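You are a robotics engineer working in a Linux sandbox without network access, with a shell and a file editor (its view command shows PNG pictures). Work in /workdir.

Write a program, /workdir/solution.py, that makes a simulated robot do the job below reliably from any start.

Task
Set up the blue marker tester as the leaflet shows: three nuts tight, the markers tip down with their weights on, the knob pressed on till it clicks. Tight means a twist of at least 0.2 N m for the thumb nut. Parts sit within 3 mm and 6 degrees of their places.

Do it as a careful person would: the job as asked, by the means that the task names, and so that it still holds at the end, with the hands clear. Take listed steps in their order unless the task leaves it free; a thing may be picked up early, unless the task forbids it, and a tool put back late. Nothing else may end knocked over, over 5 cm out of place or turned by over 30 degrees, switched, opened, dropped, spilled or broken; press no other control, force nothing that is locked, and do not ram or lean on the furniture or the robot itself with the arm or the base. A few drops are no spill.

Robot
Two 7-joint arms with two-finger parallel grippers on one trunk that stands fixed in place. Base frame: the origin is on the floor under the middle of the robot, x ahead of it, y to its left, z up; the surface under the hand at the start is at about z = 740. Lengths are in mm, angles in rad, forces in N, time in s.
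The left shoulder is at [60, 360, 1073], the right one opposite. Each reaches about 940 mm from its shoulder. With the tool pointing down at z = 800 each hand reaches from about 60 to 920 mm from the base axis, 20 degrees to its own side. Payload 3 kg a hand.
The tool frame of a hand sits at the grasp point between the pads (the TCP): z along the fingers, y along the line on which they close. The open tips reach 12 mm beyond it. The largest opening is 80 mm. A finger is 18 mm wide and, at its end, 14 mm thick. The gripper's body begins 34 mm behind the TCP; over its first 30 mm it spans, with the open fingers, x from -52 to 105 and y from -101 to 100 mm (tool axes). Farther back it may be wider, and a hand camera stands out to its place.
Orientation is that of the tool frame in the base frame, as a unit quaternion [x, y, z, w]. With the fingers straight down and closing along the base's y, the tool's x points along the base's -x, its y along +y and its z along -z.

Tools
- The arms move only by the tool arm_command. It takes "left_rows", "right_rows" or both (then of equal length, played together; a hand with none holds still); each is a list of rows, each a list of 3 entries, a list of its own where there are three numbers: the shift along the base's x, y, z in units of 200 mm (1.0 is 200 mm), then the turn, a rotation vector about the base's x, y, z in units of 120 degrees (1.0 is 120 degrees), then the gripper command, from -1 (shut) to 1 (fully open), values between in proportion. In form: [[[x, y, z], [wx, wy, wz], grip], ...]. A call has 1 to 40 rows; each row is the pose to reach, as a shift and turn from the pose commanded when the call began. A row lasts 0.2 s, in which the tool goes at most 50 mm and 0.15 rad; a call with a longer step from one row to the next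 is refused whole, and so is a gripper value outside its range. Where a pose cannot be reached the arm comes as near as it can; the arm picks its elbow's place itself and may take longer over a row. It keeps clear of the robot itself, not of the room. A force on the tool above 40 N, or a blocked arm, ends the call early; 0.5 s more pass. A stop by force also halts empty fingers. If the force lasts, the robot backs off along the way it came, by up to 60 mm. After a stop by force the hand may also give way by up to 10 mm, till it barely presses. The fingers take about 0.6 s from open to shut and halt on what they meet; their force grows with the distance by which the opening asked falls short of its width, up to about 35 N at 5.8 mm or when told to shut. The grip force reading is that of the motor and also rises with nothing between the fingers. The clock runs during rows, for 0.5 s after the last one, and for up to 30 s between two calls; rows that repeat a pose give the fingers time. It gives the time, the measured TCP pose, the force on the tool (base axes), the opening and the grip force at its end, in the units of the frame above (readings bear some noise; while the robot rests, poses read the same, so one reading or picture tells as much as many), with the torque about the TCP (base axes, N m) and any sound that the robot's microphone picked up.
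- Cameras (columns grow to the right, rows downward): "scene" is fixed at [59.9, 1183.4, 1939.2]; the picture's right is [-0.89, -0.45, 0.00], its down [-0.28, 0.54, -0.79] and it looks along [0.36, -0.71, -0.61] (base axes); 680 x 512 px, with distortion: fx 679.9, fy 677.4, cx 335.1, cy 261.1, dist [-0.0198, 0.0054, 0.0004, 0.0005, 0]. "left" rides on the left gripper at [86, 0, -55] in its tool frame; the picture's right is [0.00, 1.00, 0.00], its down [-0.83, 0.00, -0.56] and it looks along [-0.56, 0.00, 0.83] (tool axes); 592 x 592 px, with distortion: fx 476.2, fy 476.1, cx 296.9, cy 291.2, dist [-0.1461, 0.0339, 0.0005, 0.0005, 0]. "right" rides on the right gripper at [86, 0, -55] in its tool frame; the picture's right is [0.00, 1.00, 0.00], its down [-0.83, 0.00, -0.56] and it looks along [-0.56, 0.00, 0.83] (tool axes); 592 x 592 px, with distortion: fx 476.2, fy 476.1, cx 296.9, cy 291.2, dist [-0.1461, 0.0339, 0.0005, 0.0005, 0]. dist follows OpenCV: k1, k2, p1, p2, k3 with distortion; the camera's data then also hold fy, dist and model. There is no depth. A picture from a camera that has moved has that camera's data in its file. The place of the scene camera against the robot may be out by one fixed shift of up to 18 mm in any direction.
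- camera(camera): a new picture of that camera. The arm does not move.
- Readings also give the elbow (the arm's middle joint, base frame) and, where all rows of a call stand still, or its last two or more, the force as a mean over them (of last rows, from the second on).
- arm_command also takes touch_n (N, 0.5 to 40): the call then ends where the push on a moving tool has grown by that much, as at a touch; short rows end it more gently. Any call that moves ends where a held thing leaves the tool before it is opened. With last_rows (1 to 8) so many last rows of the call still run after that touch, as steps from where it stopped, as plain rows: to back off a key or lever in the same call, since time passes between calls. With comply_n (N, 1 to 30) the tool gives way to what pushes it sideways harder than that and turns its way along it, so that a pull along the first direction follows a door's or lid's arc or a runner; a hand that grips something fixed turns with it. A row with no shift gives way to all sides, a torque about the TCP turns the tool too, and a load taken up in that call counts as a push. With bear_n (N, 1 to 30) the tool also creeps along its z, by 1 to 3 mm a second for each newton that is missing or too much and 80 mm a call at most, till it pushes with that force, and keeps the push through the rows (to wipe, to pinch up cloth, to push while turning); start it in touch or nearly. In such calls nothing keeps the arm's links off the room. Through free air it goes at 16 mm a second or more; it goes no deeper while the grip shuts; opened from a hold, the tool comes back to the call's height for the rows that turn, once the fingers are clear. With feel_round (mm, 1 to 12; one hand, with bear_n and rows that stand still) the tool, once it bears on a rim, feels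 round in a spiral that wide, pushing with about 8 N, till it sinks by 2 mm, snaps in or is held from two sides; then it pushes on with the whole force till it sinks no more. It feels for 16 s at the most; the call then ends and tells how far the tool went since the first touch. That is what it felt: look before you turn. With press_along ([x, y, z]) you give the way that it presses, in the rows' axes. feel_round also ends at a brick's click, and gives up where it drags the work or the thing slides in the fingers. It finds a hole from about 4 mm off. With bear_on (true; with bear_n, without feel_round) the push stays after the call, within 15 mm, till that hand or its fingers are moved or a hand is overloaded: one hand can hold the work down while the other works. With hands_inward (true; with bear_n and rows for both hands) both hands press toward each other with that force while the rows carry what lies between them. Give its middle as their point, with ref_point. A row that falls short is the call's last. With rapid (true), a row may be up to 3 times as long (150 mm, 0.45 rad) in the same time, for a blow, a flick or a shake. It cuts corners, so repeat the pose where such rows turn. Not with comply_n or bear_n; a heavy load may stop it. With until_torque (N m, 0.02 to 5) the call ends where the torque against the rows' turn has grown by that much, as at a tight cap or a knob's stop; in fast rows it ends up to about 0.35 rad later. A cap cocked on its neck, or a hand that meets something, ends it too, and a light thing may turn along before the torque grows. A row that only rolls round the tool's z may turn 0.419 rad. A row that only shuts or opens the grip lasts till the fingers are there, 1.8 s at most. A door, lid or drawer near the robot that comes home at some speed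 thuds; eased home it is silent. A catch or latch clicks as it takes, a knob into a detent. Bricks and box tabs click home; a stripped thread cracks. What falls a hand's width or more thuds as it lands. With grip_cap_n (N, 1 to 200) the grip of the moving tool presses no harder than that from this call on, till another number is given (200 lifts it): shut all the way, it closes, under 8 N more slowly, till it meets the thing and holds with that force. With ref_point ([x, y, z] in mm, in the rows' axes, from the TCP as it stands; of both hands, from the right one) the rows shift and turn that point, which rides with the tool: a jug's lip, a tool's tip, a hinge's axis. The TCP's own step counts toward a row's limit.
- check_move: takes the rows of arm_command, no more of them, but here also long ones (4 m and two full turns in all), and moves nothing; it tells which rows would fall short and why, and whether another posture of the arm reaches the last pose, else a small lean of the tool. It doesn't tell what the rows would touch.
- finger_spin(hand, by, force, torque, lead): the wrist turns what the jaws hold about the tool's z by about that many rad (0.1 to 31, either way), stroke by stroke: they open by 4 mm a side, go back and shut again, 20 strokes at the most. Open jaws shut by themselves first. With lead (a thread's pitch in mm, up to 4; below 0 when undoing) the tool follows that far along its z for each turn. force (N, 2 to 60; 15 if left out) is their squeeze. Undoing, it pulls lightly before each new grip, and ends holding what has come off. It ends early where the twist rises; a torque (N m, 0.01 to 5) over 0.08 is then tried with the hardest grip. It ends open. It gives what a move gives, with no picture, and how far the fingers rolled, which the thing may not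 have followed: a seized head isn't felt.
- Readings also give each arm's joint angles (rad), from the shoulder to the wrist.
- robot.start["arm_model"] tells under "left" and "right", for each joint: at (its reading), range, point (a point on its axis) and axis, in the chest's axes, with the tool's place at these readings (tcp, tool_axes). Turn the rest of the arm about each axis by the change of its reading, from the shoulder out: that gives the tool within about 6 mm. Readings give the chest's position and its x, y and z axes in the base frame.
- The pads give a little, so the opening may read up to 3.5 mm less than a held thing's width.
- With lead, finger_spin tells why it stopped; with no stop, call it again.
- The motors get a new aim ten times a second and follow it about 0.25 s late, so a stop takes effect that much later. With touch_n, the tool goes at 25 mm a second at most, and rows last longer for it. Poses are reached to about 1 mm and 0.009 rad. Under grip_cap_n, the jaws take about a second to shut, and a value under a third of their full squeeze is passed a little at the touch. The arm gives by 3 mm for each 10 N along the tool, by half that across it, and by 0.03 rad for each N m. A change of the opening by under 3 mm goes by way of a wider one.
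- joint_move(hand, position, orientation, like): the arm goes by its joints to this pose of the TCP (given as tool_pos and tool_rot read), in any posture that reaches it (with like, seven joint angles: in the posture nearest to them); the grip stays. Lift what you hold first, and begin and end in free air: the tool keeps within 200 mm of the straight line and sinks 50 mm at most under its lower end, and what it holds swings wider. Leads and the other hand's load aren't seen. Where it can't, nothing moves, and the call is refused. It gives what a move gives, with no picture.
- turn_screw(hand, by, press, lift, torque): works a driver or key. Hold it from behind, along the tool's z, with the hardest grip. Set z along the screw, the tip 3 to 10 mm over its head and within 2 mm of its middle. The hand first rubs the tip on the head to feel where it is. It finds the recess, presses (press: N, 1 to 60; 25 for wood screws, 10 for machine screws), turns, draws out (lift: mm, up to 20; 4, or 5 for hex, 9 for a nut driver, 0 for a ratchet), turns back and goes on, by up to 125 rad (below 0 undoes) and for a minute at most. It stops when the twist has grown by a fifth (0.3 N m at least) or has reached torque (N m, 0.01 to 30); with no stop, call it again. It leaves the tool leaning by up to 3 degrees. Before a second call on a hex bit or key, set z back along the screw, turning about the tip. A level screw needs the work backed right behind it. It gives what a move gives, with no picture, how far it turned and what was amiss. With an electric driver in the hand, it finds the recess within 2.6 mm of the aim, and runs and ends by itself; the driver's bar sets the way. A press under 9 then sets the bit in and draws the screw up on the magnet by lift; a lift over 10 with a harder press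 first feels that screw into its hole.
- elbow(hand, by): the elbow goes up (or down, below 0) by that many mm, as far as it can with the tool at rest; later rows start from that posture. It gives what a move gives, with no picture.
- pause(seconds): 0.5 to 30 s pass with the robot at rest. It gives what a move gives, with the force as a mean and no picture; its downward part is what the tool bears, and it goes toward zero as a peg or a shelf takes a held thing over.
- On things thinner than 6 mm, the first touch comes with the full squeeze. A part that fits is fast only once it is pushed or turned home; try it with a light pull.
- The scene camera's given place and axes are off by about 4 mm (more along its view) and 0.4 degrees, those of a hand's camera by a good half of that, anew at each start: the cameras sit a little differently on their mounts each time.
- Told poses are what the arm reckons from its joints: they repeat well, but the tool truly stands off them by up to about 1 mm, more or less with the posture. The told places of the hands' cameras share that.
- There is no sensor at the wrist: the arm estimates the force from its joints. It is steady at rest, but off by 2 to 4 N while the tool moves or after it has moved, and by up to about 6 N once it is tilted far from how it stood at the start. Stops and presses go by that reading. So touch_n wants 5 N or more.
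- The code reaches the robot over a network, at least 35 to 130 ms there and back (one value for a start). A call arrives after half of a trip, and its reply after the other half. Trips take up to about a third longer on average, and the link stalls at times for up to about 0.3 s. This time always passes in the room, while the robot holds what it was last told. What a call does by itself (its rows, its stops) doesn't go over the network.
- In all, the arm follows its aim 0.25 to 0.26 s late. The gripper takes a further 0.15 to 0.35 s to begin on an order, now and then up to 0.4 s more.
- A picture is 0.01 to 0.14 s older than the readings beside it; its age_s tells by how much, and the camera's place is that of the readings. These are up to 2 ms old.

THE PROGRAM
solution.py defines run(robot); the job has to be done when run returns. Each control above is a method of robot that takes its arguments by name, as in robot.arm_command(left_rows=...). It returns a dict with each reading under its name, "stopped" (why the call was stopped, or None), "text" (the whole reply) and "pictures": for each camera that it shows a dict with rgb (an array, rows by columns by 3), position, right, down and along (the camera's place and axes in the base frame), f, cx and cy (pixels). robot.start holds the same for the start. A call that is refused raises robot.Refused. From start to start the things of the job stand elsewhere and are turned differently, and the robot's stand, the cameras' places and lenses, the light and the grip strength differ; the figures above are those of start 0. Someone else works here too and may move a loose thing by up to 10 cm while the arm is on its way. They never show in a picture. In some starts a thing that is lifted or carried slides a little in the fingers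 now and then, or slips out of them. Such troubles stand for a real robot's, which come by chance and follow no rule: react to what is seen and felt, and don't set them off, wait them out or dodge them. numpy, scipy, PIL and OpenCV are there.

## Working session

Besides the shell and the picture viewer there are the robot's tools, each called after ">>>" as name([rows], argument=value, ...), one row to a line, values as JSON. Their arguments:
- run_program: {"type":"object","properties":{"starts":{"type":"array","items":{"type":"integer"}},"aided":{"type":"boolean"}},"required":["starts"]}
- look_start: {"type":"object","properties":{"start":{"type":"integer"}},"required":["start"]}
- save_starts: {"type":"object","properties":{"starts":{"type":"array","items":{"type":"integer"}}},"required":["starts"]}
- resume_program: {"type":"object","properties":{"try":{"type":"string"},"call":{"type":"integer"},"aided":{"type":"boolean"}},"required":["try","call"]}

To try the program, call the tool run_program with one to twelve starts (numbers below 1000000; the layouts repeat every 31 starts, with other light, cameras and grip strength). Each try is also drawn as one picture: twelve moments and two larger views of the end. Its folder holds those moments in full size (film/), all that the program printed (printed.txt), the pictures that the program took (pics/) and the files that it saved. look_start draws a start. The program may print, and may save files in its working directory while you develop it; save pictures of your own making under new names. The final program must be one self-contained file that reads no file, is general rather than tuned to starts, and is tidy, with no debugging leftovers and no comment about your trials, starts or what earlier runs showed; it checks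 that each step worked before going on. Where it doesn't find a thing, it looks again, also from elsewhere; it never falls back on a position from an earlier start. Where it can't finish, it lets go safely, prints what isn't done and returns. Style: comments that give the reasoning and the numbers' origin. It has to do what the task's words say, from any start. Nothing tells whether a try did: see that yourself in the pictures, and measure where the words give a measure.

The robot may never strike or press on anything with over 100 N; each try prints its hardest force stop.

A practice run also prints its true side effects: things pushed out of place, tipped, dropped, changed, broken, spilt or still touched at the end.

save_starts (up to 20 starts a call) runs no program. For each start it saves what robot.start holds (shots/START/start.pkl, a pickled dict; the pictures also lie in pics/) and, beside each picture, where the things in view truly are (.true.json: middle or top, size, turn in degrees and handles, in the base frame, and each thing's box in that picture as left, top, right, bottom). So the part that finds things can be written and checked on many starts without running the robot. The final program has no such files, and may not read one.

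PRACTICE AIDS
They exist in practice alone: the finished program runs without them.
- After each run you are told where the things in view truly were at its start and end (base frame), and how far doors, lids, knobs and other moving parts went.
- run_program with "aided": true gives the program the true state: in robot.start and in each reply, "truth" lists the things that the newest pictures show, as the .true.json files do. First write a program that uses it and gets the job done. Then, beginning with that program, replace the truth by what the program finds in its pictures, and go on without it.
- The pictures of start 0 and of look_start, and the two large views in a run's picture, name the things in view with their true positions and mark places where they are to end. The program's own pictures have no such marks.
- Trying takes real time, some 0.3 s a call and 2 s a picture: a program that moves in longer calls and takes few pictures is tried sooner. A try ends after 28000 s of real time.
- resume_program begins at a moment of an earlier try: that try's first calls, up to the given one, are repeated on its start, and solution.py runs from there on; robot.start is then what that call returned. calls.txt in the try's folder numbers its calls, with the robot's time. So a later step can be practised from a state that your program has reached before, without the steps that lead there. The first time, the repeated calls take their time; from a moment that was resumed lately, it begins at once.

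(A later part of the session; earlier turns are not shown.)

```bash
cd /workdir; cat src/s6_plan*
```

```text
# ---------------------------------------------------------------- where a hand can be

SIDES = {'left': 1, 'right': -1}
DOWN = np.diag([-1.0, 1.0, -1.0])  # the tool's axes with the fingers straight down
# From the arm's model: the wrist's centre lies 207 mm behind the grasp point and 88 mm toward the
# shoulder. Upper arm and forearm together span 719 mm; 4 mm are kept in hand.
WRIST_BACK, WRIST_ASIDE, UPPER_ARM, FOREARM, SPAN = 207, 88, 327, 393, 715
RELEASE = 10  # mm by which the fingers open to let go
ROLL_FREEDOM = 138  # degrees to either side of the last joint's middle; it has 164

# The hand's bulk in the tool frame: palm, body, sensor box, camera with its stalk, wrist link and handle.
HAND = Shape(Box((-20, -102, -62), (20, 102, -35)), Box((-31, -102, -110), (31, 102, -62)),
             Box((-52, -17, -82), (-28, 17, -46)), Box((78, -15, -84), (112, 15, -53)),
             Box((30, -10, -105), (85, 10, -72)), pin(45, -200, -110), Box((-22, -90, -155), (22, -25, -115)))


@functools.cache
def fingers(shut, wide):
    """The room that the fingers sweep between two openings."""
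    sections = (9, 0.5, 14, -8, 12), (10, 2, 21, -17, -8), (11, 2, 28, -35, -17)
    return Shape(*(Box((-x, min(ys), back), (x, max(ys), front)) for x, inner, outer, back, front in sections
                   for ys in np.outer([1, -1], [shut / 2 + inner, wide / 2 + outer])))


def shoulder(side):
    return np.array([60.0, 360.0 * SIDES[side], 1073.0])


def nearer_side(point):
    return min(SIDES, key=lambda side: np.linalg.norm(point - shoulder(side)))


def wrist_centres(side, ps, Rs):
    z = Rs[..., 2]
    back = ps - WRIST_BACK * z
    toward = shoulder(side) - back
    return back, back + WRIST_ASIDE * unit(toward - (toward * z).sum(-1, keepdims=True) * z)


def stretch(side, ps, Rs):
    return np.linalg.norm(wrist_centres(side, ps, Rs)[1] - shoulder(side), axis=-1)


def lean_and_roll(side, ps, Rs):
    """Splits the tool's turn into its lean from straight down (a level rotation vector), its yaw, and that
    yaw less the one at which the last joint stands in the middle of its range."""
    z = Rs[..., 2]
    lean = unit(np.cross(-UP, z)) * np.arccos(np.clip(-z[..., 2:], -1, 1))
    level = turn(-lean) @ Rs @ DOWN
    out = ps - shoulder(side)
    middle = np.arctan2(out[..., 1], out[..., 0]) - SIDES[side] * np.pi / 4
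    roll = (np.arctan2(level[..., 1, 0], level[..., 0, 0]) - middle + np.pi) % (2 * np.pi) - np.pi
    return lean, middle + roll, roll


BALL = 60 * sphere_of_axes(18)
BALL = BALL[BALL[:, 2] < 1]


def arm_points(side, ps, Rs):
    """Points on the underside of wrist and forearm. The arm picks its elbow itself, so only half of the
    elbow's possible rise is counted on. The forearm bulges toward the robot's middle."""
    back, wrist = wrist_centres(side, ps, Rs)
    home = shoulder(side) - wrist
    span = np.linalg.norm(home, axis=-1, keepdims=True)
    rise = 0.5 * np.arccos(np.clip((FOREARM ** 2 + span ** 2 - UPPER_ARM ** 2) / (2 * FOREARM * span), -1, 1))
    forearm = unit(unit(home) + UP * np.tan(rise))
    inward = unit(np.cross(UP, home)) * SIDES[side]
    centres = np.stack([back - 12 * Rs[..., 2], wrist, wrist + 70 * inward, wrist + 70 * inward + 80 * forearm,
                        wrist + 90 * forearm, wrist + 180 * forearm], 1)
    return (centres[:, :, None] + BALL).reshape(len(ps), -1, 3)


def posture_prices(side, ps, Rs, rise):
    """What speaks against each of these tool poses; infinite where the arm can't be there or rise from there."""
    lean, _, roll = lean_and_roll(side, ps, Rs)
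    lean, roll = np.degrees(np.linalg.norm(lean, axis=1)), np.degrees(np.abs(roll))
    span = np.maximum(stretch(side, ps, Rs), stretch(side, ps + rise * UP, Rs))
    price = (lean / 22) ** 2 + (roll / 110) ** 4 + (np.maximum(span - 700, 0) / 15) ** 2 + 6 * np.abs(Rs[:, 2, 1])
    return np.where((span < SPAN) & (roll < ROLL_FREEDOM) & (lean < 56), price, np.inf)


class Room:
    """The relief, grown sideways by about 1, 3, 6 and 12 mm, to tell how freely a hand can be somewhere."""
    PRICES = np.array([np.inf, 9, 3, 1, 0])  # for clearing none, one ... all of them

    def __init__(self, relief):
        self.layers = np.stack([grown(relief.heights, radius) for radius in (0, 1, 2.5, 5.5)], -1)

    def sinking(self, side, ps, Rs, shut, wide, load=None, every=1):
        """Per pose and layer: how deep the hand is in it. The finger tips keep 1.5 mm over what is below
        them, the rest 4 mm."""
        groups = [(fingers(shut, wide).skin(4.6), 1.5), (HAND.skin(12), 4)] + ([] if load is None else [(load, 0)])
        clouds = [(points[::every] @ Rs.transpose(0, 2, 1) + ps[:, None], gap) for points, gap in groups]
        clouds.append((arm_points(side, ps, Rs)[:, ::every], 4))
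        return np.max([(self.layers[cell_of(cloud)] - cloud[..., 2:]).max(1) + gap for cloud, gap in clouds], axis=0)

    def cheapest(self, side, ps, Rs, prices, shut, wides, bound):
        """The best of some priced tool poses once the room is counted in, if it is under the bound: its
        price, the pose, and the opening that has room there."""
        best = bound, None, None
        for extra, wide in zip((0, 3), wides):
            able = np.flatnonzero(prices + extra < best[0])
            if len(able):
                able = able[self.sinking(side, ps[able], Rs[able], shut, wide, every=17)[:, 0] <= 0]
            for batch in np.array_split(able[np.argsort(prices[able])], len(able) // 6 + 1):
                if not len(batch) or prices[batch[0]] + extra >= best[0]:
                    break
                sinking = self.sinking(side, ps[batch], Rs[batch], shut, wide)
                if np.abs(Rs[batch, 2, 1]).max() > 0.05:
                    above = ps[batch] + 18 * approach(Rs[batch])
                    sinking = np.maximum(sinking, self.sinking(side, above, Rs[batch], shut, wide))
                total = prices[batch] + extra + self.PRICES[(sinking <= 0).sum(1)]
                i = np.argmin(total)
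                if total[i] < best[0]:
                    best = total[i], Pose(ps[batch[i]], Rs[batch[i]]), wide
        return best


def approach(Rs):
    """The steepest way out of a grasp that keeps the part between the open fingers."""
    closing = Rs[..., 1]
    return unit(UP - closing * closing[..., 2:])


def between(side, start, end, shares):
    """Tool poses on the way from start to end. The yaw goes round the way that the last joint can."""
    leans, yaws, _ = lean_and_roll(side, np.array([start.p, end.p]), np.array([start.R, end.R]))
    weights = np.c_[1 - shares, shares]
    return weights @ [start.p, end.p], turn(weights @ leans) @ turn(np.outer(weights @ yaws, UP)) @ DOWN


def sweep(side, start, end):
    """The mm and the radians between two tool poses."""
    leans, yaws, _ = lean_and_roll(side, np.array([start.p, end.p]), np.array([start.R, end.R]))
    return np.linalg.norm(end.p - start.p), np.linalg.norm(leans[1] - leans[0]) + abs(yaws[1] - yaws[0])


def hop(room, side, start, end, shut, wide, load):
    """The lowest way up, across and down that keeps 14 mm above everything: the mm by which it is out
    of reach, and its two corners."""
    length, angle = sweep(side, start, end)
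    shares = np.linspace(0, 1, int(max(length / 12, angle / 0.08)) + 2)
    lifts = np.maximum(room.sinking(side, *between(side, start, end, shares), shut, wide, load)[:, -1] + 14, 0)
    slopes = np.arange(-300, 301, 5.0)
    firsts = np.max(lifts - slopes[:, None] * shares, axis=1)
    seconds = firsts + slopes
    beyond = sum(np.maximum(stretch(side, pose.p + np.outer(rises, UP), pose.R) - max(SPAN, stretch(side, pose.p, pose.R)), 0)
                 for pose, rises in ((start, firsts), (end, seconds)))
    i = np.argmin(firsts ** 2 + seconds ** 2 + 1e5 * beyond)
    return beyond[i], [start.shifted(firsts[i] * UP), end.shifted(seconds[i] * UP)]


def within_reach(side, pose, span):
    """The pose, drawn toward the shoulder as far as need be."""
    while stretch(side, pose.p, pose.R) > span:
        pose = pose.shifted(2 * unit((shoulder(side) - pose.p) * [1, 1, 0]))
    return pose


def route(room, side, start, end, *bulk):
    """The corners of a free way. Where the arm can't rise high enough for the straight one, it goes round
    by a point nearer to its shoulder."""
    beyond, corners = hop(room, side, start, end, *bulk)
    for distance, angle, anchor in itertools.product((60, 130), (0, 45, -45, 90, -90), (end, start)):
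        if beyond < 1:
            break
        via = anchor.shifted(about_z(angle) @ unit((shoulder(side) - anchor.p) * [1, 1, 0]) * distance)
        (one, there), (other, on) = hop(room, side, start, via, *bulk), hop(room, side, via, end, *bulk)
        if one + other < beyond and stretch(side, via.p, via.R) < SPAN:
            beyond, corners = one + other, there + on
    return [within_reach(side, corner, SPAN + 2) for corner in corners]


def vantage(room, relief, side, tool, opening, centre, earlier=(), load=None):
    """A pose near the tool's, turned like it or with the fingers straight down, from which the camera
    sees a place from close by, past the things round it, and from another side than the earlier views.
    A hand with a load stays turned as it is, and has only the upper part of its picture free."""
    upright = turn(UP * lean_and_roll(side, tool.p, tool.R)[1]) @ DOWN
    turns, rows = ((tool.R, upright), (-0.1, 0.05, 0.2, 0.35)) if load is None else ((tool.R,), (-0.4, -0.25, -0.1, 0.05))
    rays = unit([(x, y, 1) for x in (-0.35, 0, 0.35) for y in rows])
    Rs = np.array([R for R in turns for _ in range(4 * len(rays))])
    sights = np.concatenate([distance * rays @ (R @ NOMINAL_MOUNT.R).T for R in turns for distance in (150, 190, 240, 300)])
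    ps = centre - sights - Rs @ NOMINAL_MOUNT.p
    worth = np.array([np.mean(~relief.hides(centre + 0.2 * BALL * [1, 1, -1], centre - sight)) for sight in sights])
    worth -= np.linalg.norm(ps - tool.p, axis=1) / 600 + 3 * np.maximum(unit(sights)[:, 2] + 0.72, 0)
    for view in earlier:
        worth += np.minimum(np.linalg.norm(unit(sights) - unit(centre - view.eye), axis=1), 0.6)
    worth -= 9 * (stretch(side, ps, Rs) > SPAN) + 9 * (room.sinking(side, ps, Rs, opening, opening, load, every=3)[:, -1] > -8)
    i = np.argmax(worth)
    return Pose(ps[i], Rs[i]) if worth[i] > -5 else within_reach(side, tool.shifted(60 * UP), SPAN)


# ---------------------------------------------------------------- grasps

@dataclass(eq=False)
class Grasp:
    tool: Pose    # in the part's frame
    pitch: float  # degrees between the fingers and the part's axis
    price: float


@functools.cache
def grasps(kind):
    """Ways to pinch a part across its axis, the surest first: those in which the pads cover much of it."""
    low, high = kind.zone
    axis = np.outer(np.arange(low + 0.25, high, 0.5), UP)
    across = Pose(R=about_z(90 * (kind is BAR)))
    skin = across.inverse()(kind.shape.skin(4))
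    pitches = [3, 6, 10, 15, 20, 25, 31, 37, 42, 47, 55]
    pitches += [72, 90, 108] * (kind not in (DISC, BAR)) + [125, 133, 140, 160, 175] * (kind in SMALL_KINDS)
    found = []
    for pitch in [0, *pitches, *np.negative(pitches).tolist()]:
        R = turn([0, np.radians(pitch), 0]) @ DOWN
        # The finger tips' corners are 12 mm beyond the grasp point and 9 mm beside it. They must clear
        # the table, whether the part stands on it, lies on it or is upside down.
        along, aside = np.abs(R[[2, 0]]) @ [9, 0, 12] + 1.8
        spread = np.array([0, 2.5, 5, 9, 13, 16.2, -4])
        if abs(pitch) < 60:
            heights = (DISC_FACE if kind is DISC else max(kind.bottom, high - 38)) + along + spread
        else:
            heights = kind.top - along - spread if abs(pitch) > 120 else (low + high) / 2 + np.array([0, -4, 4])
        asides = (0, -20, 20) if kind is BAR else (0, np.sign(pitch) * (aside + 0.2 - kind.width / 2))[:1 + (28 < abs(pitch) < 150)]
        for height, aside in itertools.product(heights, asides):
            tool = Pose([aside, 0, height], R)
            # The pads reach from -9 to 9 across the fingers and from -7.5 to 10 along them.
            x, _, z = tool.inverse()(axis + [aside * (kind is BAR), 0, 0]).T
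            covered = 0.5 * np.count_nonzero((np.abs(x) < 8.5) & (z > -7.5) & (z < 10))
            inside = tool.inverse()(skin)
            if covered >= 4.5 and not (HAND.holds(inside - 4 * UP).any() or
                                       fingers(kind.width + 2, kind.width + 14).holds(inside - 1.5 * UP).any()):
                found.append(Grasp(across @ tool, pitch, 6 * (1 - min(covered / min(high - low, 15), 1)) ** 1.5 + abs(aside) / 10))
    return sorted(found, key=lambda grasp: grasp.price)


def yaws_about(pose, angles, tool):
    frames = pose.R @ turn(np.outer(np.radians(angles), UP))
    return frames @ tool.p + pose.p, frames @ tool.R


def round_about(kind, pose, tool):
    """The tool poses that hold a part this way, from all the sides from which it is alike. If it lies, one of
    them has both fingers at the same height."""
    above = np.degrees(np.arctan2(pose.R[2, 1], pose.R[2, 0])) if kind.turned and 4 < pose.tilt < 176 else 0
    return yaws_about(pose, above + np.arange(0, 360, 7.5 if kind.turned else 180), tool)


def ends_of(thing):
    """The poses that a thing can be taken to have: one that is alike at both ends has two."""
    poses = [thing.pose] + [thing.pose @ Pose(R=DOWN)] * thing.kind.two_ended
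    return [pose for pose in poses if not thing.kind.two_ended or pose.tilt < 115]


@dataclass
class Plan:
    price: float
    picking: float  # the pick's share of the price
    side: str
    grasp: Grasp
    pick: Pose
    opening: float
    place: Pose

    @property
    def source(self):
        return self.pick @ self.grasp.tool.inverse()

    @property
    def target(self):
        return self.place @ self.grasp.tool.inverse()


def plan_move(room, thing, rests, sides=SIDES):
    """The best way to take a thing and set it down, or None. rests gives, for a grasp, groups of tool poses
    in which it may be set down, each with a price and the height from which it has to come."""
    kind, best, options = thing.kind, None, []
    for grasp, side, part in itertools.product(grasps(kind), sides, ends_of(thing)):
        ps, Rs = round_about(kind, part, grasp.tool)
        if Rs[:, 2, 2].min() > -0.55 or (side, grasp.pitch) in thing.barred:
            continue
        picks = ps, Rs, posture_prices(side, ps, Rs, 60)
        for extra, ps, Rs, rise in rests(grasp) if np.isfinite(picks[2].min()) else ():
            places = ps, Rs, posture_prices(side, ps, Rs, rise)
            options.append((grasp.price + extra + picks[2].min() + places[2].min(), extra, side, grasp, picks, places))
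    for least, extra, side, grasp, picks, places in sorted(options, key=lambda option: option[0]):
        bound = best.price - 0.2 if best else 99
        if least >= bound:
            break
        bound -= grasp.price + extra
        picking, pick, opening = room.cheapest(side, *picks, kind.width, kind.width + np.array([14, 7]), bound - places[2].min())
        if pick:
            placing, place, _ = room.cheapest(side, *places, kind.width, [kind.width + RELEASE], bound - picking)
            if place:
                best = Plan(grasp.price + extra + picking + placing, picking, side, grasp, pick, opening, place)
    return best


def seated_at(kind, goal, rise):
    """For plan_move: the part is to be fitted at the goal."""
    return lambda grasp: [((grasp.pitch / 30) ** 2, *round_about(kind, goal, grasp.tool), rise)] * (abs(grasp.pitch) <= kind.lean)


def at_rest(kind, pose):
    """How a part that is let go in this pose comes to rest on the table."""
    axis = unit(pose.axis * ([1, 1, 0] if 45 < pose.tilt < 135 else UP))
    height = TABLE + (underside(kind, axis) if kind.turned else -kind.bottom)
    return Pose(pose.p, swing(pose.axis, axis) @ pose.R).at_height(height)


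def can_be_raised(room, kind, spot, headings, sides):
    """Whether a part that lies at the spot with these headings can be taken to stand it up. For that the
    hand leans halfway toward the part's top, with the camera on its upper side."""
    grasp = next(grasp for grasp in grasps(kind) if grasp.pitch == -47 and grasp.tool.p[0])
    ps, Rs = yaws_about(Pose([*spot, TABLE + kind.width / 2]), headings, Pose(R=turn([0, np.pi / 2, 0])) @ grasp.tool)
    return np.any([(posture_prices(side, ps, Rs, 60) < 6) & (room.sinking(
        side, ps, Rs, kind.width, kind.width + 14, every=3)[:, 2] <= 0) for side in sides], axis=0)


def on_table(room, thing, spots, goal):
    """For plan_move: the part is to stand at one of the spots. One that lies or is upside down may need
    stages for that, and a marker can only lie. Let go within 15 degrees of a rest, a short part rocks into it."""
    kind = thing.kind
    now = min(pose.tilt for pose in ends_of(thing))
    stages = [(90, 0)] if kind is MARKER else [(0, 0), (90, 20), (180, 40)][:1 + (now > 45) + (now > 135)]
    places = []
    for (attitude, extra), (price, spot, yaws) in itertools.product(stages, spots):
        stays = attitude > 0 and abs(attitude - now) < 45
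        price += extra + 10 * thing.moves * stays
        if attitude == 90:
            ready = can_be_raised(room, kind, spot, yaws, SIDES if kind in SMALL_KINDS else [nearer_side(goal)])
            places += [(90, price, spot, yaws[ready]), (90, price + 12 + 12 * stays, spot, yaws[~ready])]
        else:
            places.append((attitude, price, spot, yaws))

    def rests(grasp):
        sign = 1 if grasp.pitch > 0 else -1
        for attitude, price, spot, yaws in places:
            off = abs(grasp.pitch) - attitude
            for slant, drop in itertools.product((0, 8, 15)[:3 if abs(off) > 30 and kind in SMALL_KINDS else 1], (0, 3)):
                if len(yaws) and abs(off) - slant < 56 and (drop == 0 or abs(grasp.pitch) > 30):
                    R = turn([0, -sign * np.radians(attitude + np.sign(off) * slant), 0])
                    height = TABLE + drop + (underside(kind, R[:, 2]) if kind.turned else -kind.bottom)
                    yield (price + (off / 30) ** 2 + slant / 4 + drop,
                           *yaws_about(Pose([*spot, height]), yaws + 180 * (sign > 0), Pose(R=R) @ grasp.tool), 40)
    return rests


def free_spots(relief, kind, near, goal):
    """Bare places for a part, with a price and the yaws at which it fits there: the best one that both hands
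    reach, and the best one for the hand that is nearer to the goal. What the hand must pass over is kept away."""
    clear, tall = relief.clearance(TABLE + 1), relief.clearance(TABLE + 39)
    cells = CELLS[::4, ::4].reshape(-1, 2)
    distances = np.array([np.linalg.norm(cells - shoulder(side)[:2], axis=-1) for side in SIDES])
    nearer = list(SIDES).index(nearer_side(goal))
    long = kind in (BAR, MARKER)
    found = []
    for price, distance in (0, distances.max(0)), (1, distances[nearer]):
        able = cells[(distance < 740) & (distances.min(0) > 400) & (cells[:, 0] > 430)]
        choices = []
        for yaw in (0, 45, 90, 135) if long else (0,):
            along = about_z(yaw)[:2, int(kind is BAR)] * long
            spine = able[:, None] + np.linspace(-1, 1, 15)[:, None] * along * (kind.size - kind.width / 2)
            gap = clear[cell_of(spine)].min(1) - (kind.width / 2 if long else kind.size)
            worth = np.minimum(gap, 38) + 0.2 * np.minimum(tall[cell_of(able)], 130) - 0.02 * np.linalg.norm(able - near[:2], axis=1)
            i = np.argmax(worth - 99 * (gap < 6))
            choices.append((price + (64 - worth[i]) / 10 + 99 * (gap[i] < 6), able[i], np.arange(yaw, 360, 180 if long else 15)))
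        found += sorted(choices, key=lambda choice: choice[0])[:2]
    return found


def plan_strokes(room, nut):
    """The hand that turns a nut best, its first pose, and the degrees that it can then turn clockwise."""
    best = 0, None, None, 0
    for side, pitch in itertools.product(SIDES, (0, 3, -3, 6, -6, 10, -10, 15, -15)):
        R = turn([0, np.radians(pitch), 0]) @ DOWN
        ps, Rs = round_about(NUT, nut, Pose([0, 0, 7.8 + abs(pitch) / 8], R))
        roll = lean_and_roll(side, ps, Rs)[2]
        free = (np.abs(roll) < np.radians(116)) & (stretch(side, ps + 15 * UP, Rs) < SPAN)
        if free.any():
            free[free] = room.sinking(side, ps[free], Rs[free], NUT.width, NUT.width + RELEASE)[:, 2] <= 0
        for is_free, run in itertools.groupby(np.argsort(-roll), key=lambda i: free[i]):
            run = list(run)
            angle = 7.5 * (len(run) - 1)
            # Only a hand that stands straight on the nut may roll fast.
            worth = angle / (1 + 0.3 * abs(pitch)) * is_free
            if worth > best[0]:
                best = worth, side, Pose(ps[run[0]], Rs[run[0]]), angle
    return best[1:]


# ---------------------------------------------------------------- raking

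class Rake:
    """A marker in the hand reaches 110 mm beyond the fingers, into gaps and over the rack. It hooks a part
    by its hole or pushes it from behind. held: the marker's pose in the tool frame."""
    WAYS = np.array([about_z(angle)[:2, 0] for angle in range(0, 360, 15)])
    BACKLASH = 2.5  # mm that the marker goes before it meets the part

    def __init__(self, relief, side, held, thing):
        self.side, self.room, self.start = side, Room(relief), thing.pose.p[:2]
        kind, floor = thing.kind, thing.skin(4)[:, 2].min()
        hooks = kind in (RING, NUT, BUSH) and not 25 < thing.pose.tilt < 155
        # The marker's nose is 5.3 mm in radius. A pushed part veers off, so it is looked at after 30 mm.
        self.behind = 0 if hooks else kind.width / 2 + 5.3 + self.BACKLASH
        self.lengths = (14, 40, 80) if hooks else (12, 20, 30)
        self.height = floor + (7 if hooks and kind is NUT else 3.5)
        self.gaps = relief.clearance(floor + 2) - kind.width / 2
        near = np.min([np.linalg.norm(CELLS - shoulder(side)[:2], axis=-1) for side in SIDES], axis=0)
        open_ground = (self.gaps > 17) & (relief.clearance(TABLE + 39) > 60) & (near < 780)
        self.distances = cv2.distanceTransform((~open_ground).astype(np.uint8), cv2.DIST_L2, 5) * CELL
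        self.arrived = open_ground[cell_of(self.start)]
        slants = np.repeat([0, 12, 24], 24)
        markers = [Pose(R=about_z(15 * i) @ turn([0, np.radians(slant), 0])) for i, slant in enumerate(slants)]
        tools = [marker @ Pose(-MARKER.bottom * UP) @ held.inverse() for marker in markers]
        self.overhangs = np.array([marker.axis[:2] for marker in markers]) * (thing.skin(4)[:, 2].max() - self.height)
        self.ps, self.Rs = np.array([tool.p for tool in tools]), np.array([tool.R for tool in tools])
        self.extras, self.load = slants * (0.25 if hooks else 0.7), held(MARKER.shape.skin(4))
        self.prices = functools.cache(self.prices_at)

    def prices_at(self, x, y):
        """What speaks against each way of holding the marker with its tip here."""
        ps = self.ps + [x, y, self.height]
        prices = self.extras + posture_prices(self.side, ps, self.Rs, 40)
        able = np.isfinite(prices)
        if able.any():
            sinking = self.room.sinking(self.side, ps[able], self.Rs[able], MARKER.width, MARKER.width, self.load, every=3)
            prices[able] += Room.PRICES[(sinking <= 0).sum(1)]
        return prices

    def tips(self, start, end):
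        way = unit(np.subtract(end, start))
        return start - way * self.behind, end - way * (self.behind - self.BACKLASH)

    def plan(self):
        """Searches for the cheapest strokes that take the part to open ground. Gives the tool poses at the
        ends of the first one and the part's place after it, or None."""
        steps = np.arange(2, self.lengths[-1] + 1, 2)
        queue, done = [(0, 0, (tuple(self.start),), None)], set()
        while queue and len(done) < 1500:
            _, spent, places, first = heapq.heappop(queue)
            here = np.array(places[-1])
            if tuple(here // 4) in done:
                continue
            if len(places) > 1:
                tips = self.tips(places[-2], here)
                prices = np.max([self.prices(*np.round(tip / 2) * 2) for tip in np.linspace(*tips, 3)], axis=0)
                # A marker that leans far over the part would come down on top of it.
                prices[self.overhangs @ unit(here - places[-2]) > 7] = np.inf
                i = np.argmin(prices)
                if np.isinf(prices[i]):
                    continue
                spent += prices[i] / 5
                first = first or (*(Pose(self.ps[i] + [*tip, self.height], self.Rs[i]) for tip in tips), here)
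                if not self.distances[cell_of(here)]:
                    return first
            done.add(tuple(here // 4))
            paths = here + self.WAYS[:, None] * steps[:, None]
            gaps = self.gaps[cell_of(paths)]
            # The map errs on the safe side, so a part may graze a wall, at a price. One that lies against or
            # on something must move away from it.
            free = np.minimum.accumulate(gaps >= np.minimum(self.gaps[cell_of(here)] - 1 + 0.4 * steps, -5), axis=1)
            rubbing = np.cumsum(np.clip(4 - gaps, 0, 6) / 40 + np.clip(-1.5 - gaps, 0, 3.5) / 4, axis=1)
            for way, length in itertools.product(range(len(self.WAYS)), self.lengths):
                if free[way, (k := length // 2 - 1)]:
                    price = spent + 3 + length / 50 + rubbing[way, k]
                    guess = 6 * self.distances[cell_of(paths[way, k])] / self.lengths[-1]
                    heapq.heappush(queue, (price + guess, price, (*places, tuple(paths[way, k])), first))
        return None
```

```bash
cd /workdir; cat src/s4_world*; sed -n 1,60p src/s1_shapes.py; cat /tmp/exp.py; cat dev.py | head -60
```

```text
# ---------------------------------------------------------------- the map

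# The table is mapped in cells of 2 mm, as far as the arms reach.
CELL, CORNER = 2.0, np.array([200.0, -800.0])
CELLS = np.stack(np.meshgrid(np.arange(CORNER[0], 1200, CELL), np.arange(CORNER[1], 800, CELL), indexing='ij'), -1)


def cell_of(points):
    at = (np.asarray(points)[..., :2] - CORNER) / CELL + 0.5
    return (np.clip(at[..., 0], 0, CELLS.shape[0] - 1).astype(int),
            np.clip(at[..., 1], 0, CELLS.shape[1] - 1).astype(int))


def raised(xy, z):
    return np.concatenate([xy, np.broadcast_to(z, xy.shape[:-1])[..., None]], -1)


@dataclass(eq=False)
class Thing:
    kind: Kind
    pose: Pose
    colour: str = ''
    lodged: bool = False  # on or in another part, not on the table
    fitted: bool = False  # at its place for good
    moves: int = 0        # how often it was set down elsewhere
    barred: tuple = ()    # grasps that failed on it

    def skin(self, step=1.5):
        return self.pose(self.kind.shape.skin(step))


class Relief:
    """The height of whatever stands on each cell."""
    SIGHT = np.r_[5:60:4, 60:260:8]

    def __init__(self, ground, things=()):
        self.heights = ground.copy()
        for thing in things:
            points = thing.skin()
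            np.maximum.at(self.heights, cell_of(points), points[:, 2].astype(np.float32))

    def at(self, points):
        return self.heights[cell_of(points)]

    def clearance(self, z):
        """Per cell, the mm to the nearest thing that reaches above this height."""
        return cv2.distanceTransform((self.heights < z).astype(np.uint8), cv2.DIST_L2, 5) * CELL

    def hides(self, points, eye):
        rays = points[..., None, :] + unit(eye - points)[..., None, :] * self.SIGHT[:, None]
        return np.any(self.at(rays) > rays[..., 2] + 4, axis=-1)


BARE_TABLE = np.full(CELLS.shape[:2], TABLE, np.float32)


def tone_map(views, tone, z):
    """Per cell: how many views show the point at height z, and in how many it has the tone."""
    seen, toned = np.zeros((2,) + BARE_TABLE.shape, np.float32)
    for view in views:
        uv = view.project(raised(CELLS, z))
        shown = view.pixel(view.usable, uv)
        seen += shown
        toned += shown & view.pixel(view.tone(tone), uv)
    return seen, toned


def footprint_matches(kind, inside, outside, yaws, lying=False, count=6):
    """The places and yaws at which the kind's footprint covers most of inside and its fringe most of outside."""
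    reach = int(kind.size / CELL) + 8
    found = []
    for yaw in yaws:
        R = about_z(yaw) @ turn([0, np.pi / 2 * lying, 0])
        corners = (kind.shape.skin(4) @ R.T)[:, 1::-1] / CELL + reach
        body = cv2.fillConvexPoly(np.zeros((2 * reach + 1,) * 2, np.float32),
                                  cv2.convexHull(corners.round().astype(np.int32)), 1)
        fringe = grown(body, 5) - body
        match = cv2.filter2D(inside, -1, body / body.sum()) + cv2.filter2D(outside, -1, fringe / fringe.sum())
        best = np.unravel_index(np.argmax(match), match.shape)
        found.append((match[best], Pose([*CELLS[best], 0], R)))
    return [pose for _, pose in sorted(found, key=lambda entry: -entry[0])[:count]]


FLAT = [4, 4, 0, 0, 0, 3]    # doubts of a thing that lies flat at a known height
WIDE = 8, 6, 4, 3, 2, 1.5    # reaches, in pixels, of a fit from a rough place
SEEN = 0.21                  # the score from which a thing counts as seen: chance gives up to 0.17


def find_flat(kind, views, inside, outside, yaws, cover=None):
    """The best fit of a large thing that stands flat on the table, and its score."""
    rough = footprint_matches(kind, inside, outside, yaws)
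    return max((fit(kind.shape, pose.at_height(TABLE - kind.bottom), views, FLAT, WIDE, cover) for pose in rough),
               key=lambda found: found[1])


class Group:
    """Several things that are fitted as one, round the point centre."""

    def __init__(self, things, centre=np.zeros(3)):
        self.members = [(thing.kind.shape, thing.pose.shifted(-centre)) for thing in things]

    def edges(self, pose, eye):
        return map(np.concatenate, zip(*(shape.edges(pose @ place, eye) for shape, place in self.members)))

    def hides(self, points, eye):
        """Slower than a relief, but it leaves the view free under an overhang."""
        rays = points[:, None] + unit(eye - points)[:, None] * np.arange(1, 150, 2.5)[:, None]
        return np.any([shape.holds(place.inverse()(rays)).any(1) for shape, place in self.members], axis=0)


def steady(views, things, cover):
    """Cameras point about 0.2 degrees off, which is 1.5 mm from the height of a survey. Each view is
    turned till the known things lie right in it, so that the views agree about the small parts."""
    for view in views:
        off = fit(Group(things, view.eye), Pose(view.eye), [view], [0.4, 0.4, 0.4, 0.2, 0.2, 0.2], (4, 3, 2, 1.5), cover)[0]
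        view.camera = Pose(view.eye) @ off.inverse() @ view.camera


def blue_maps(views):
    seen, blue = tone_map(views, 'blue', TABLE - TESTER.bottom)
    share = blue / np.maximum(seen, 1)
    return share, 1 - share


def mat_maps(views):
    """The cells that are covered by something, and those where some view shows the bare mat."""
    seen, mat = tone_map(views, 'mat', TABLE + 8)
    bare = (mat > 0.2 * seen) & (mat > 0)
    return ((seen > 0) & ~bare).astype(np.float32), bare.astype(np.float32)


def foreign_ground(covered, bare, known, tester):
    """Heights of all that isn't part of the job: large patches that hide the mat, and what wasn't seen."""
    on_mat = cv2.fillConvexPoly(np.zeros(bare.shape, np.uint8), cv2.convexHull(cv2.findNonZero(
        cv2.morphologyEx(bare.astype(np.uint8), cv2.MORPH_OPEN, disc_kernel(12)))), 1) > 0
    other = cv2.medianBlur((bare == 0).astype(np.uint8), 9).astype(bool) & ~grown(known.heights > TABLE, 2)
    # Parts are under 45 mm across, so a patch that holds a circle of 56 mm is something else.
    cores = cv2.erode(other.astype(np.uint8), disc_kernel(14))
    other = grown(cv2.morphologyEx(cores, cv2.MORPH_CLOSE, disc_kernel(20)), 15) > 0
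    # Behind the tester stand leaflets, 270 mm high, which lean back by 26 degrees: they rise by
    # 2 mm for each mm from their front edge. The other kit's pens are 160 mm high.
    behind = other & (CELLS[..., 0] > tester.p[0] + 115)
    slope = np.minimum(np.cumsum(behind, axis=0) * CELL * 2.05 + 8, 270)
    tall = np.where(behind, slope, 160)
    beside = ~on_mat & (CELLS[..., 0] < tester.p[0] + 115) & (covered > 0) | (CELLS[..., 0] < 400)
    return (TABLE + np.where(other, np.where(beside, 40, tall), 0)).astype(np.float32)
import contextlib
import copy
import functools
import heapq
import itertools
import re
from dataclasses import dataclass

import cv2
import numpy as np
from scipy.spatial.transform import Rotation

UP = np.array([0.0, 0.0, 1.0])


def unit(v):
    v = np.asarray(v, float)
    return v / np.maximum(np.linalg.norm(v, axis=-1, keepdims=True), 1e-9)


def turn(vector):
    return Rotation.from_rotvec(vector).as_matrix()


def turn_vector(matrix):
    return Rotation.from_matrix(matrix).as_rotvec()


def about_z(degrees):
    return turn(UP * np.radians(degrees))


def swing_vector(start, end):
    """The shortest turn that takes the direction start to the direction end."""
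    axis = np.cross(start, end)
    size = np.linalg.norm(axis)
    if size < 1e-9:
        return np.zeros(3) if np.dot(start, end) > 0 else np.array([np.pi, 0, 0])
    return axis / size * np.arctan2(size, np.dot(start, end))


def swing(start, end):
    return turn(swing_vector(start, end))


def degrees_between(a, b):
    return np.degrees(np.arccos(np.clip(np.dot(a, b), -1, 1)))


class Pose:
    """A place p and axes R. Poses chain with @, and a pose called on points carries them along."""

    def __init__(self, p=(0, 0, 0), R=np.eye(3)):
        self.p, self.R = np.array(p, float), np.array(R, float)

    def __matmul__(self, other):
        return Pose(self(other.p), self.R @ other.R)

    def __call__(self, points):
        return np.asarray(points, float) @ self.R.T + self.p
"""exp.py RUN CALL body.py : solution.py = src + footer + scene state of that moment + body(job)"""
import sys; sys.path.insert(0,'/workdir')
from dev import *
import base64,zlib,subprocess
run,call,body=sys.argv[1],int(sys.argv[2]),open(sys.argv[3]).read()
S=pickle.load(open(f'/workdir/runs/{run}/shots.pkl','rb'))
d=next(d for d in S['shots'] if d['call']>call)
st=dict(things=[(k,p.tolist(),R.tolist(),c,l,f) for k,p,R,c,l,f in d['things']],step=d['step'],ground=S['ground'].tobytes(),cams={s:[np.asarray(a).tolist() for a in v] for s,v in S['cams'].items()})
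blob=base64.b64encode(zlib.compress(pickle.dumps(st))).decode()
subprocess.run(['/workdir/build.sh'])
open('/workdir/solution.py','a').write(f'''
import base64, zlib
def _run(robot):
    st = pickle.loads(zlib.decompress(base64.b64decode({blob!r})))
    job = Job(robot); sc = job.scene; job.hands.clicked = st['step'] > 0
    sc.things = [Thing(globals()[k.upper()], Pose(p, R), c, l, f) for k, p, R, c, l, f in st['things']]; sc.tester = sc.things[0]
    sc.ground = cv2.imdecode(np.frombuffer(st['ground'], np.uint8), -1).astype(np.float32) + TABLE
    for s, (p, R, cast) in st['cams'].items(): job.hands.arms[s].mount, job.hands.arms[s].cast = Pose(p, R), np.array(cast)
    for step in job.steps[:st['step']]:
        step.thing = min((t for t in sc.things if t.fitted and t.kind is step.kind), key=lambda t: np.linalg.norm(t.pose.p - sc.goal(step).p))
    body(job)
{body}
''')
print('shot call',d['call'],'step',d['step'],'held',d['held'] and d['held'][0])
import glob,pickle,time,sys
from dv import *
for _f in sorted(glob.glob('/workdir/src/s*.py')): exec(compile(open(_f).read(),_f,'exec'))
np.set_printoptions(precision=2,suppress=True,linewidth=200)
def told(p): 
    U,_,V=np.linalg.svd(np.array([p['right'],p['down'],p['along']]).T); return Pose(p['position'],U@V)
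def toolpose(d): return Pose(d['state'][d['hand']+'_tool_pos'],Rot.from_quat(d['state'][d['hand']+'_tool_rot']).as_matrix())
def overlay(view,items,centre=None,half=100,zoom=3,gamma=0.75,size=None,label=None,cover=None):
    im=view.rgb
    if centre is None: c=np.array([296,296]); half=296
    else: c=np.clip(view.project(centre),-200,800).round().astype(int)
    if size: zoom=size/(2*half)
    M=np.array([[zoom,0,(half-c[0]+.5)*zoom-.5],[0,zoom,(half-c[1]+.5)*zoom-.5]],float); n=int(round(2*half*zoom))
    o=cv2.warpAffine(im,M,(n,n),flags=cv2.INTER_CUBIC); o=(255*(o/max(np.percentile(o,99.5),60)).clip(0,1)**gamma).astype(np.uint8).copy()
    for k,(shape,pose) in enumerate(items):
        _,uv,_=view.outline(shape,pose,cover)
        for q in uv@M[:,:2].T+M[:,2]: cv2.circle(o,(int(q[0]*16),int(q[1]*16)),14,[(255,0,255),(255,255,0),(0,255,255)][k%3],-1,cv2.LINE_AA,4)
    if label: cv2.putText(o,label,(3,14),0,0.45,(255,255,255))
    return o
def tpose(t):
    return Pose(t['centre'],about_z(t['yaw']))
MOUNTS={k:Pose(*v) for k,v in pickle.load(open('/workdir/mounts0.pkl','rb')).items()}
def views_of(n,D,mounts=None):
    casts={h:colour_cast([d['pic'] for d in D[:12] if d['hand']==h]) for h in ('left','right') if any(d['hand']==h for d in D[:12])}
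    out=[]
    for d in D:
        tool=toolpose(d); h=d['hand']
        out.append(View(d['pic'],tool@(mounts[h] if mounts else MOUNTS[n,h]),casts[h],[tool(p) for p in finger_hulls(d['state'][h+'_grip_width'])]))
    return out
def load_run(name):
    S=pickle.load(open(f'/workdir/runs/{name}/shots.pkl','rb'))
    for d in S['shots']:
        d['pic']['rgb']=cv2.imdecode(d['pic']['rgb'],1); d['tool']=Pose(*d['tool'])
    S['ground']=cv2.imdecode(S['ground'],-1).astype(np.float32)+TABLE
    return S
def shot_view(S,i,*blind):
    d=S['shots'][i]; p,R,cast=S['cams'][d['hand']]
    return View(d['pic'],d['tool']@Pose(p,R),cast,[*map(d['tool'],finger_hulls(d['width'])),*blind])
def shot_things(d): return [Thing(globals()[k.upper()],Pose(p,R),c,l,f) for k,p,R,c,l,f in d['things']]
def by_call(S,c): return min(range(len(S['shots'])),key=lambda i:abs(S['shots'][i]['call']-c))
```

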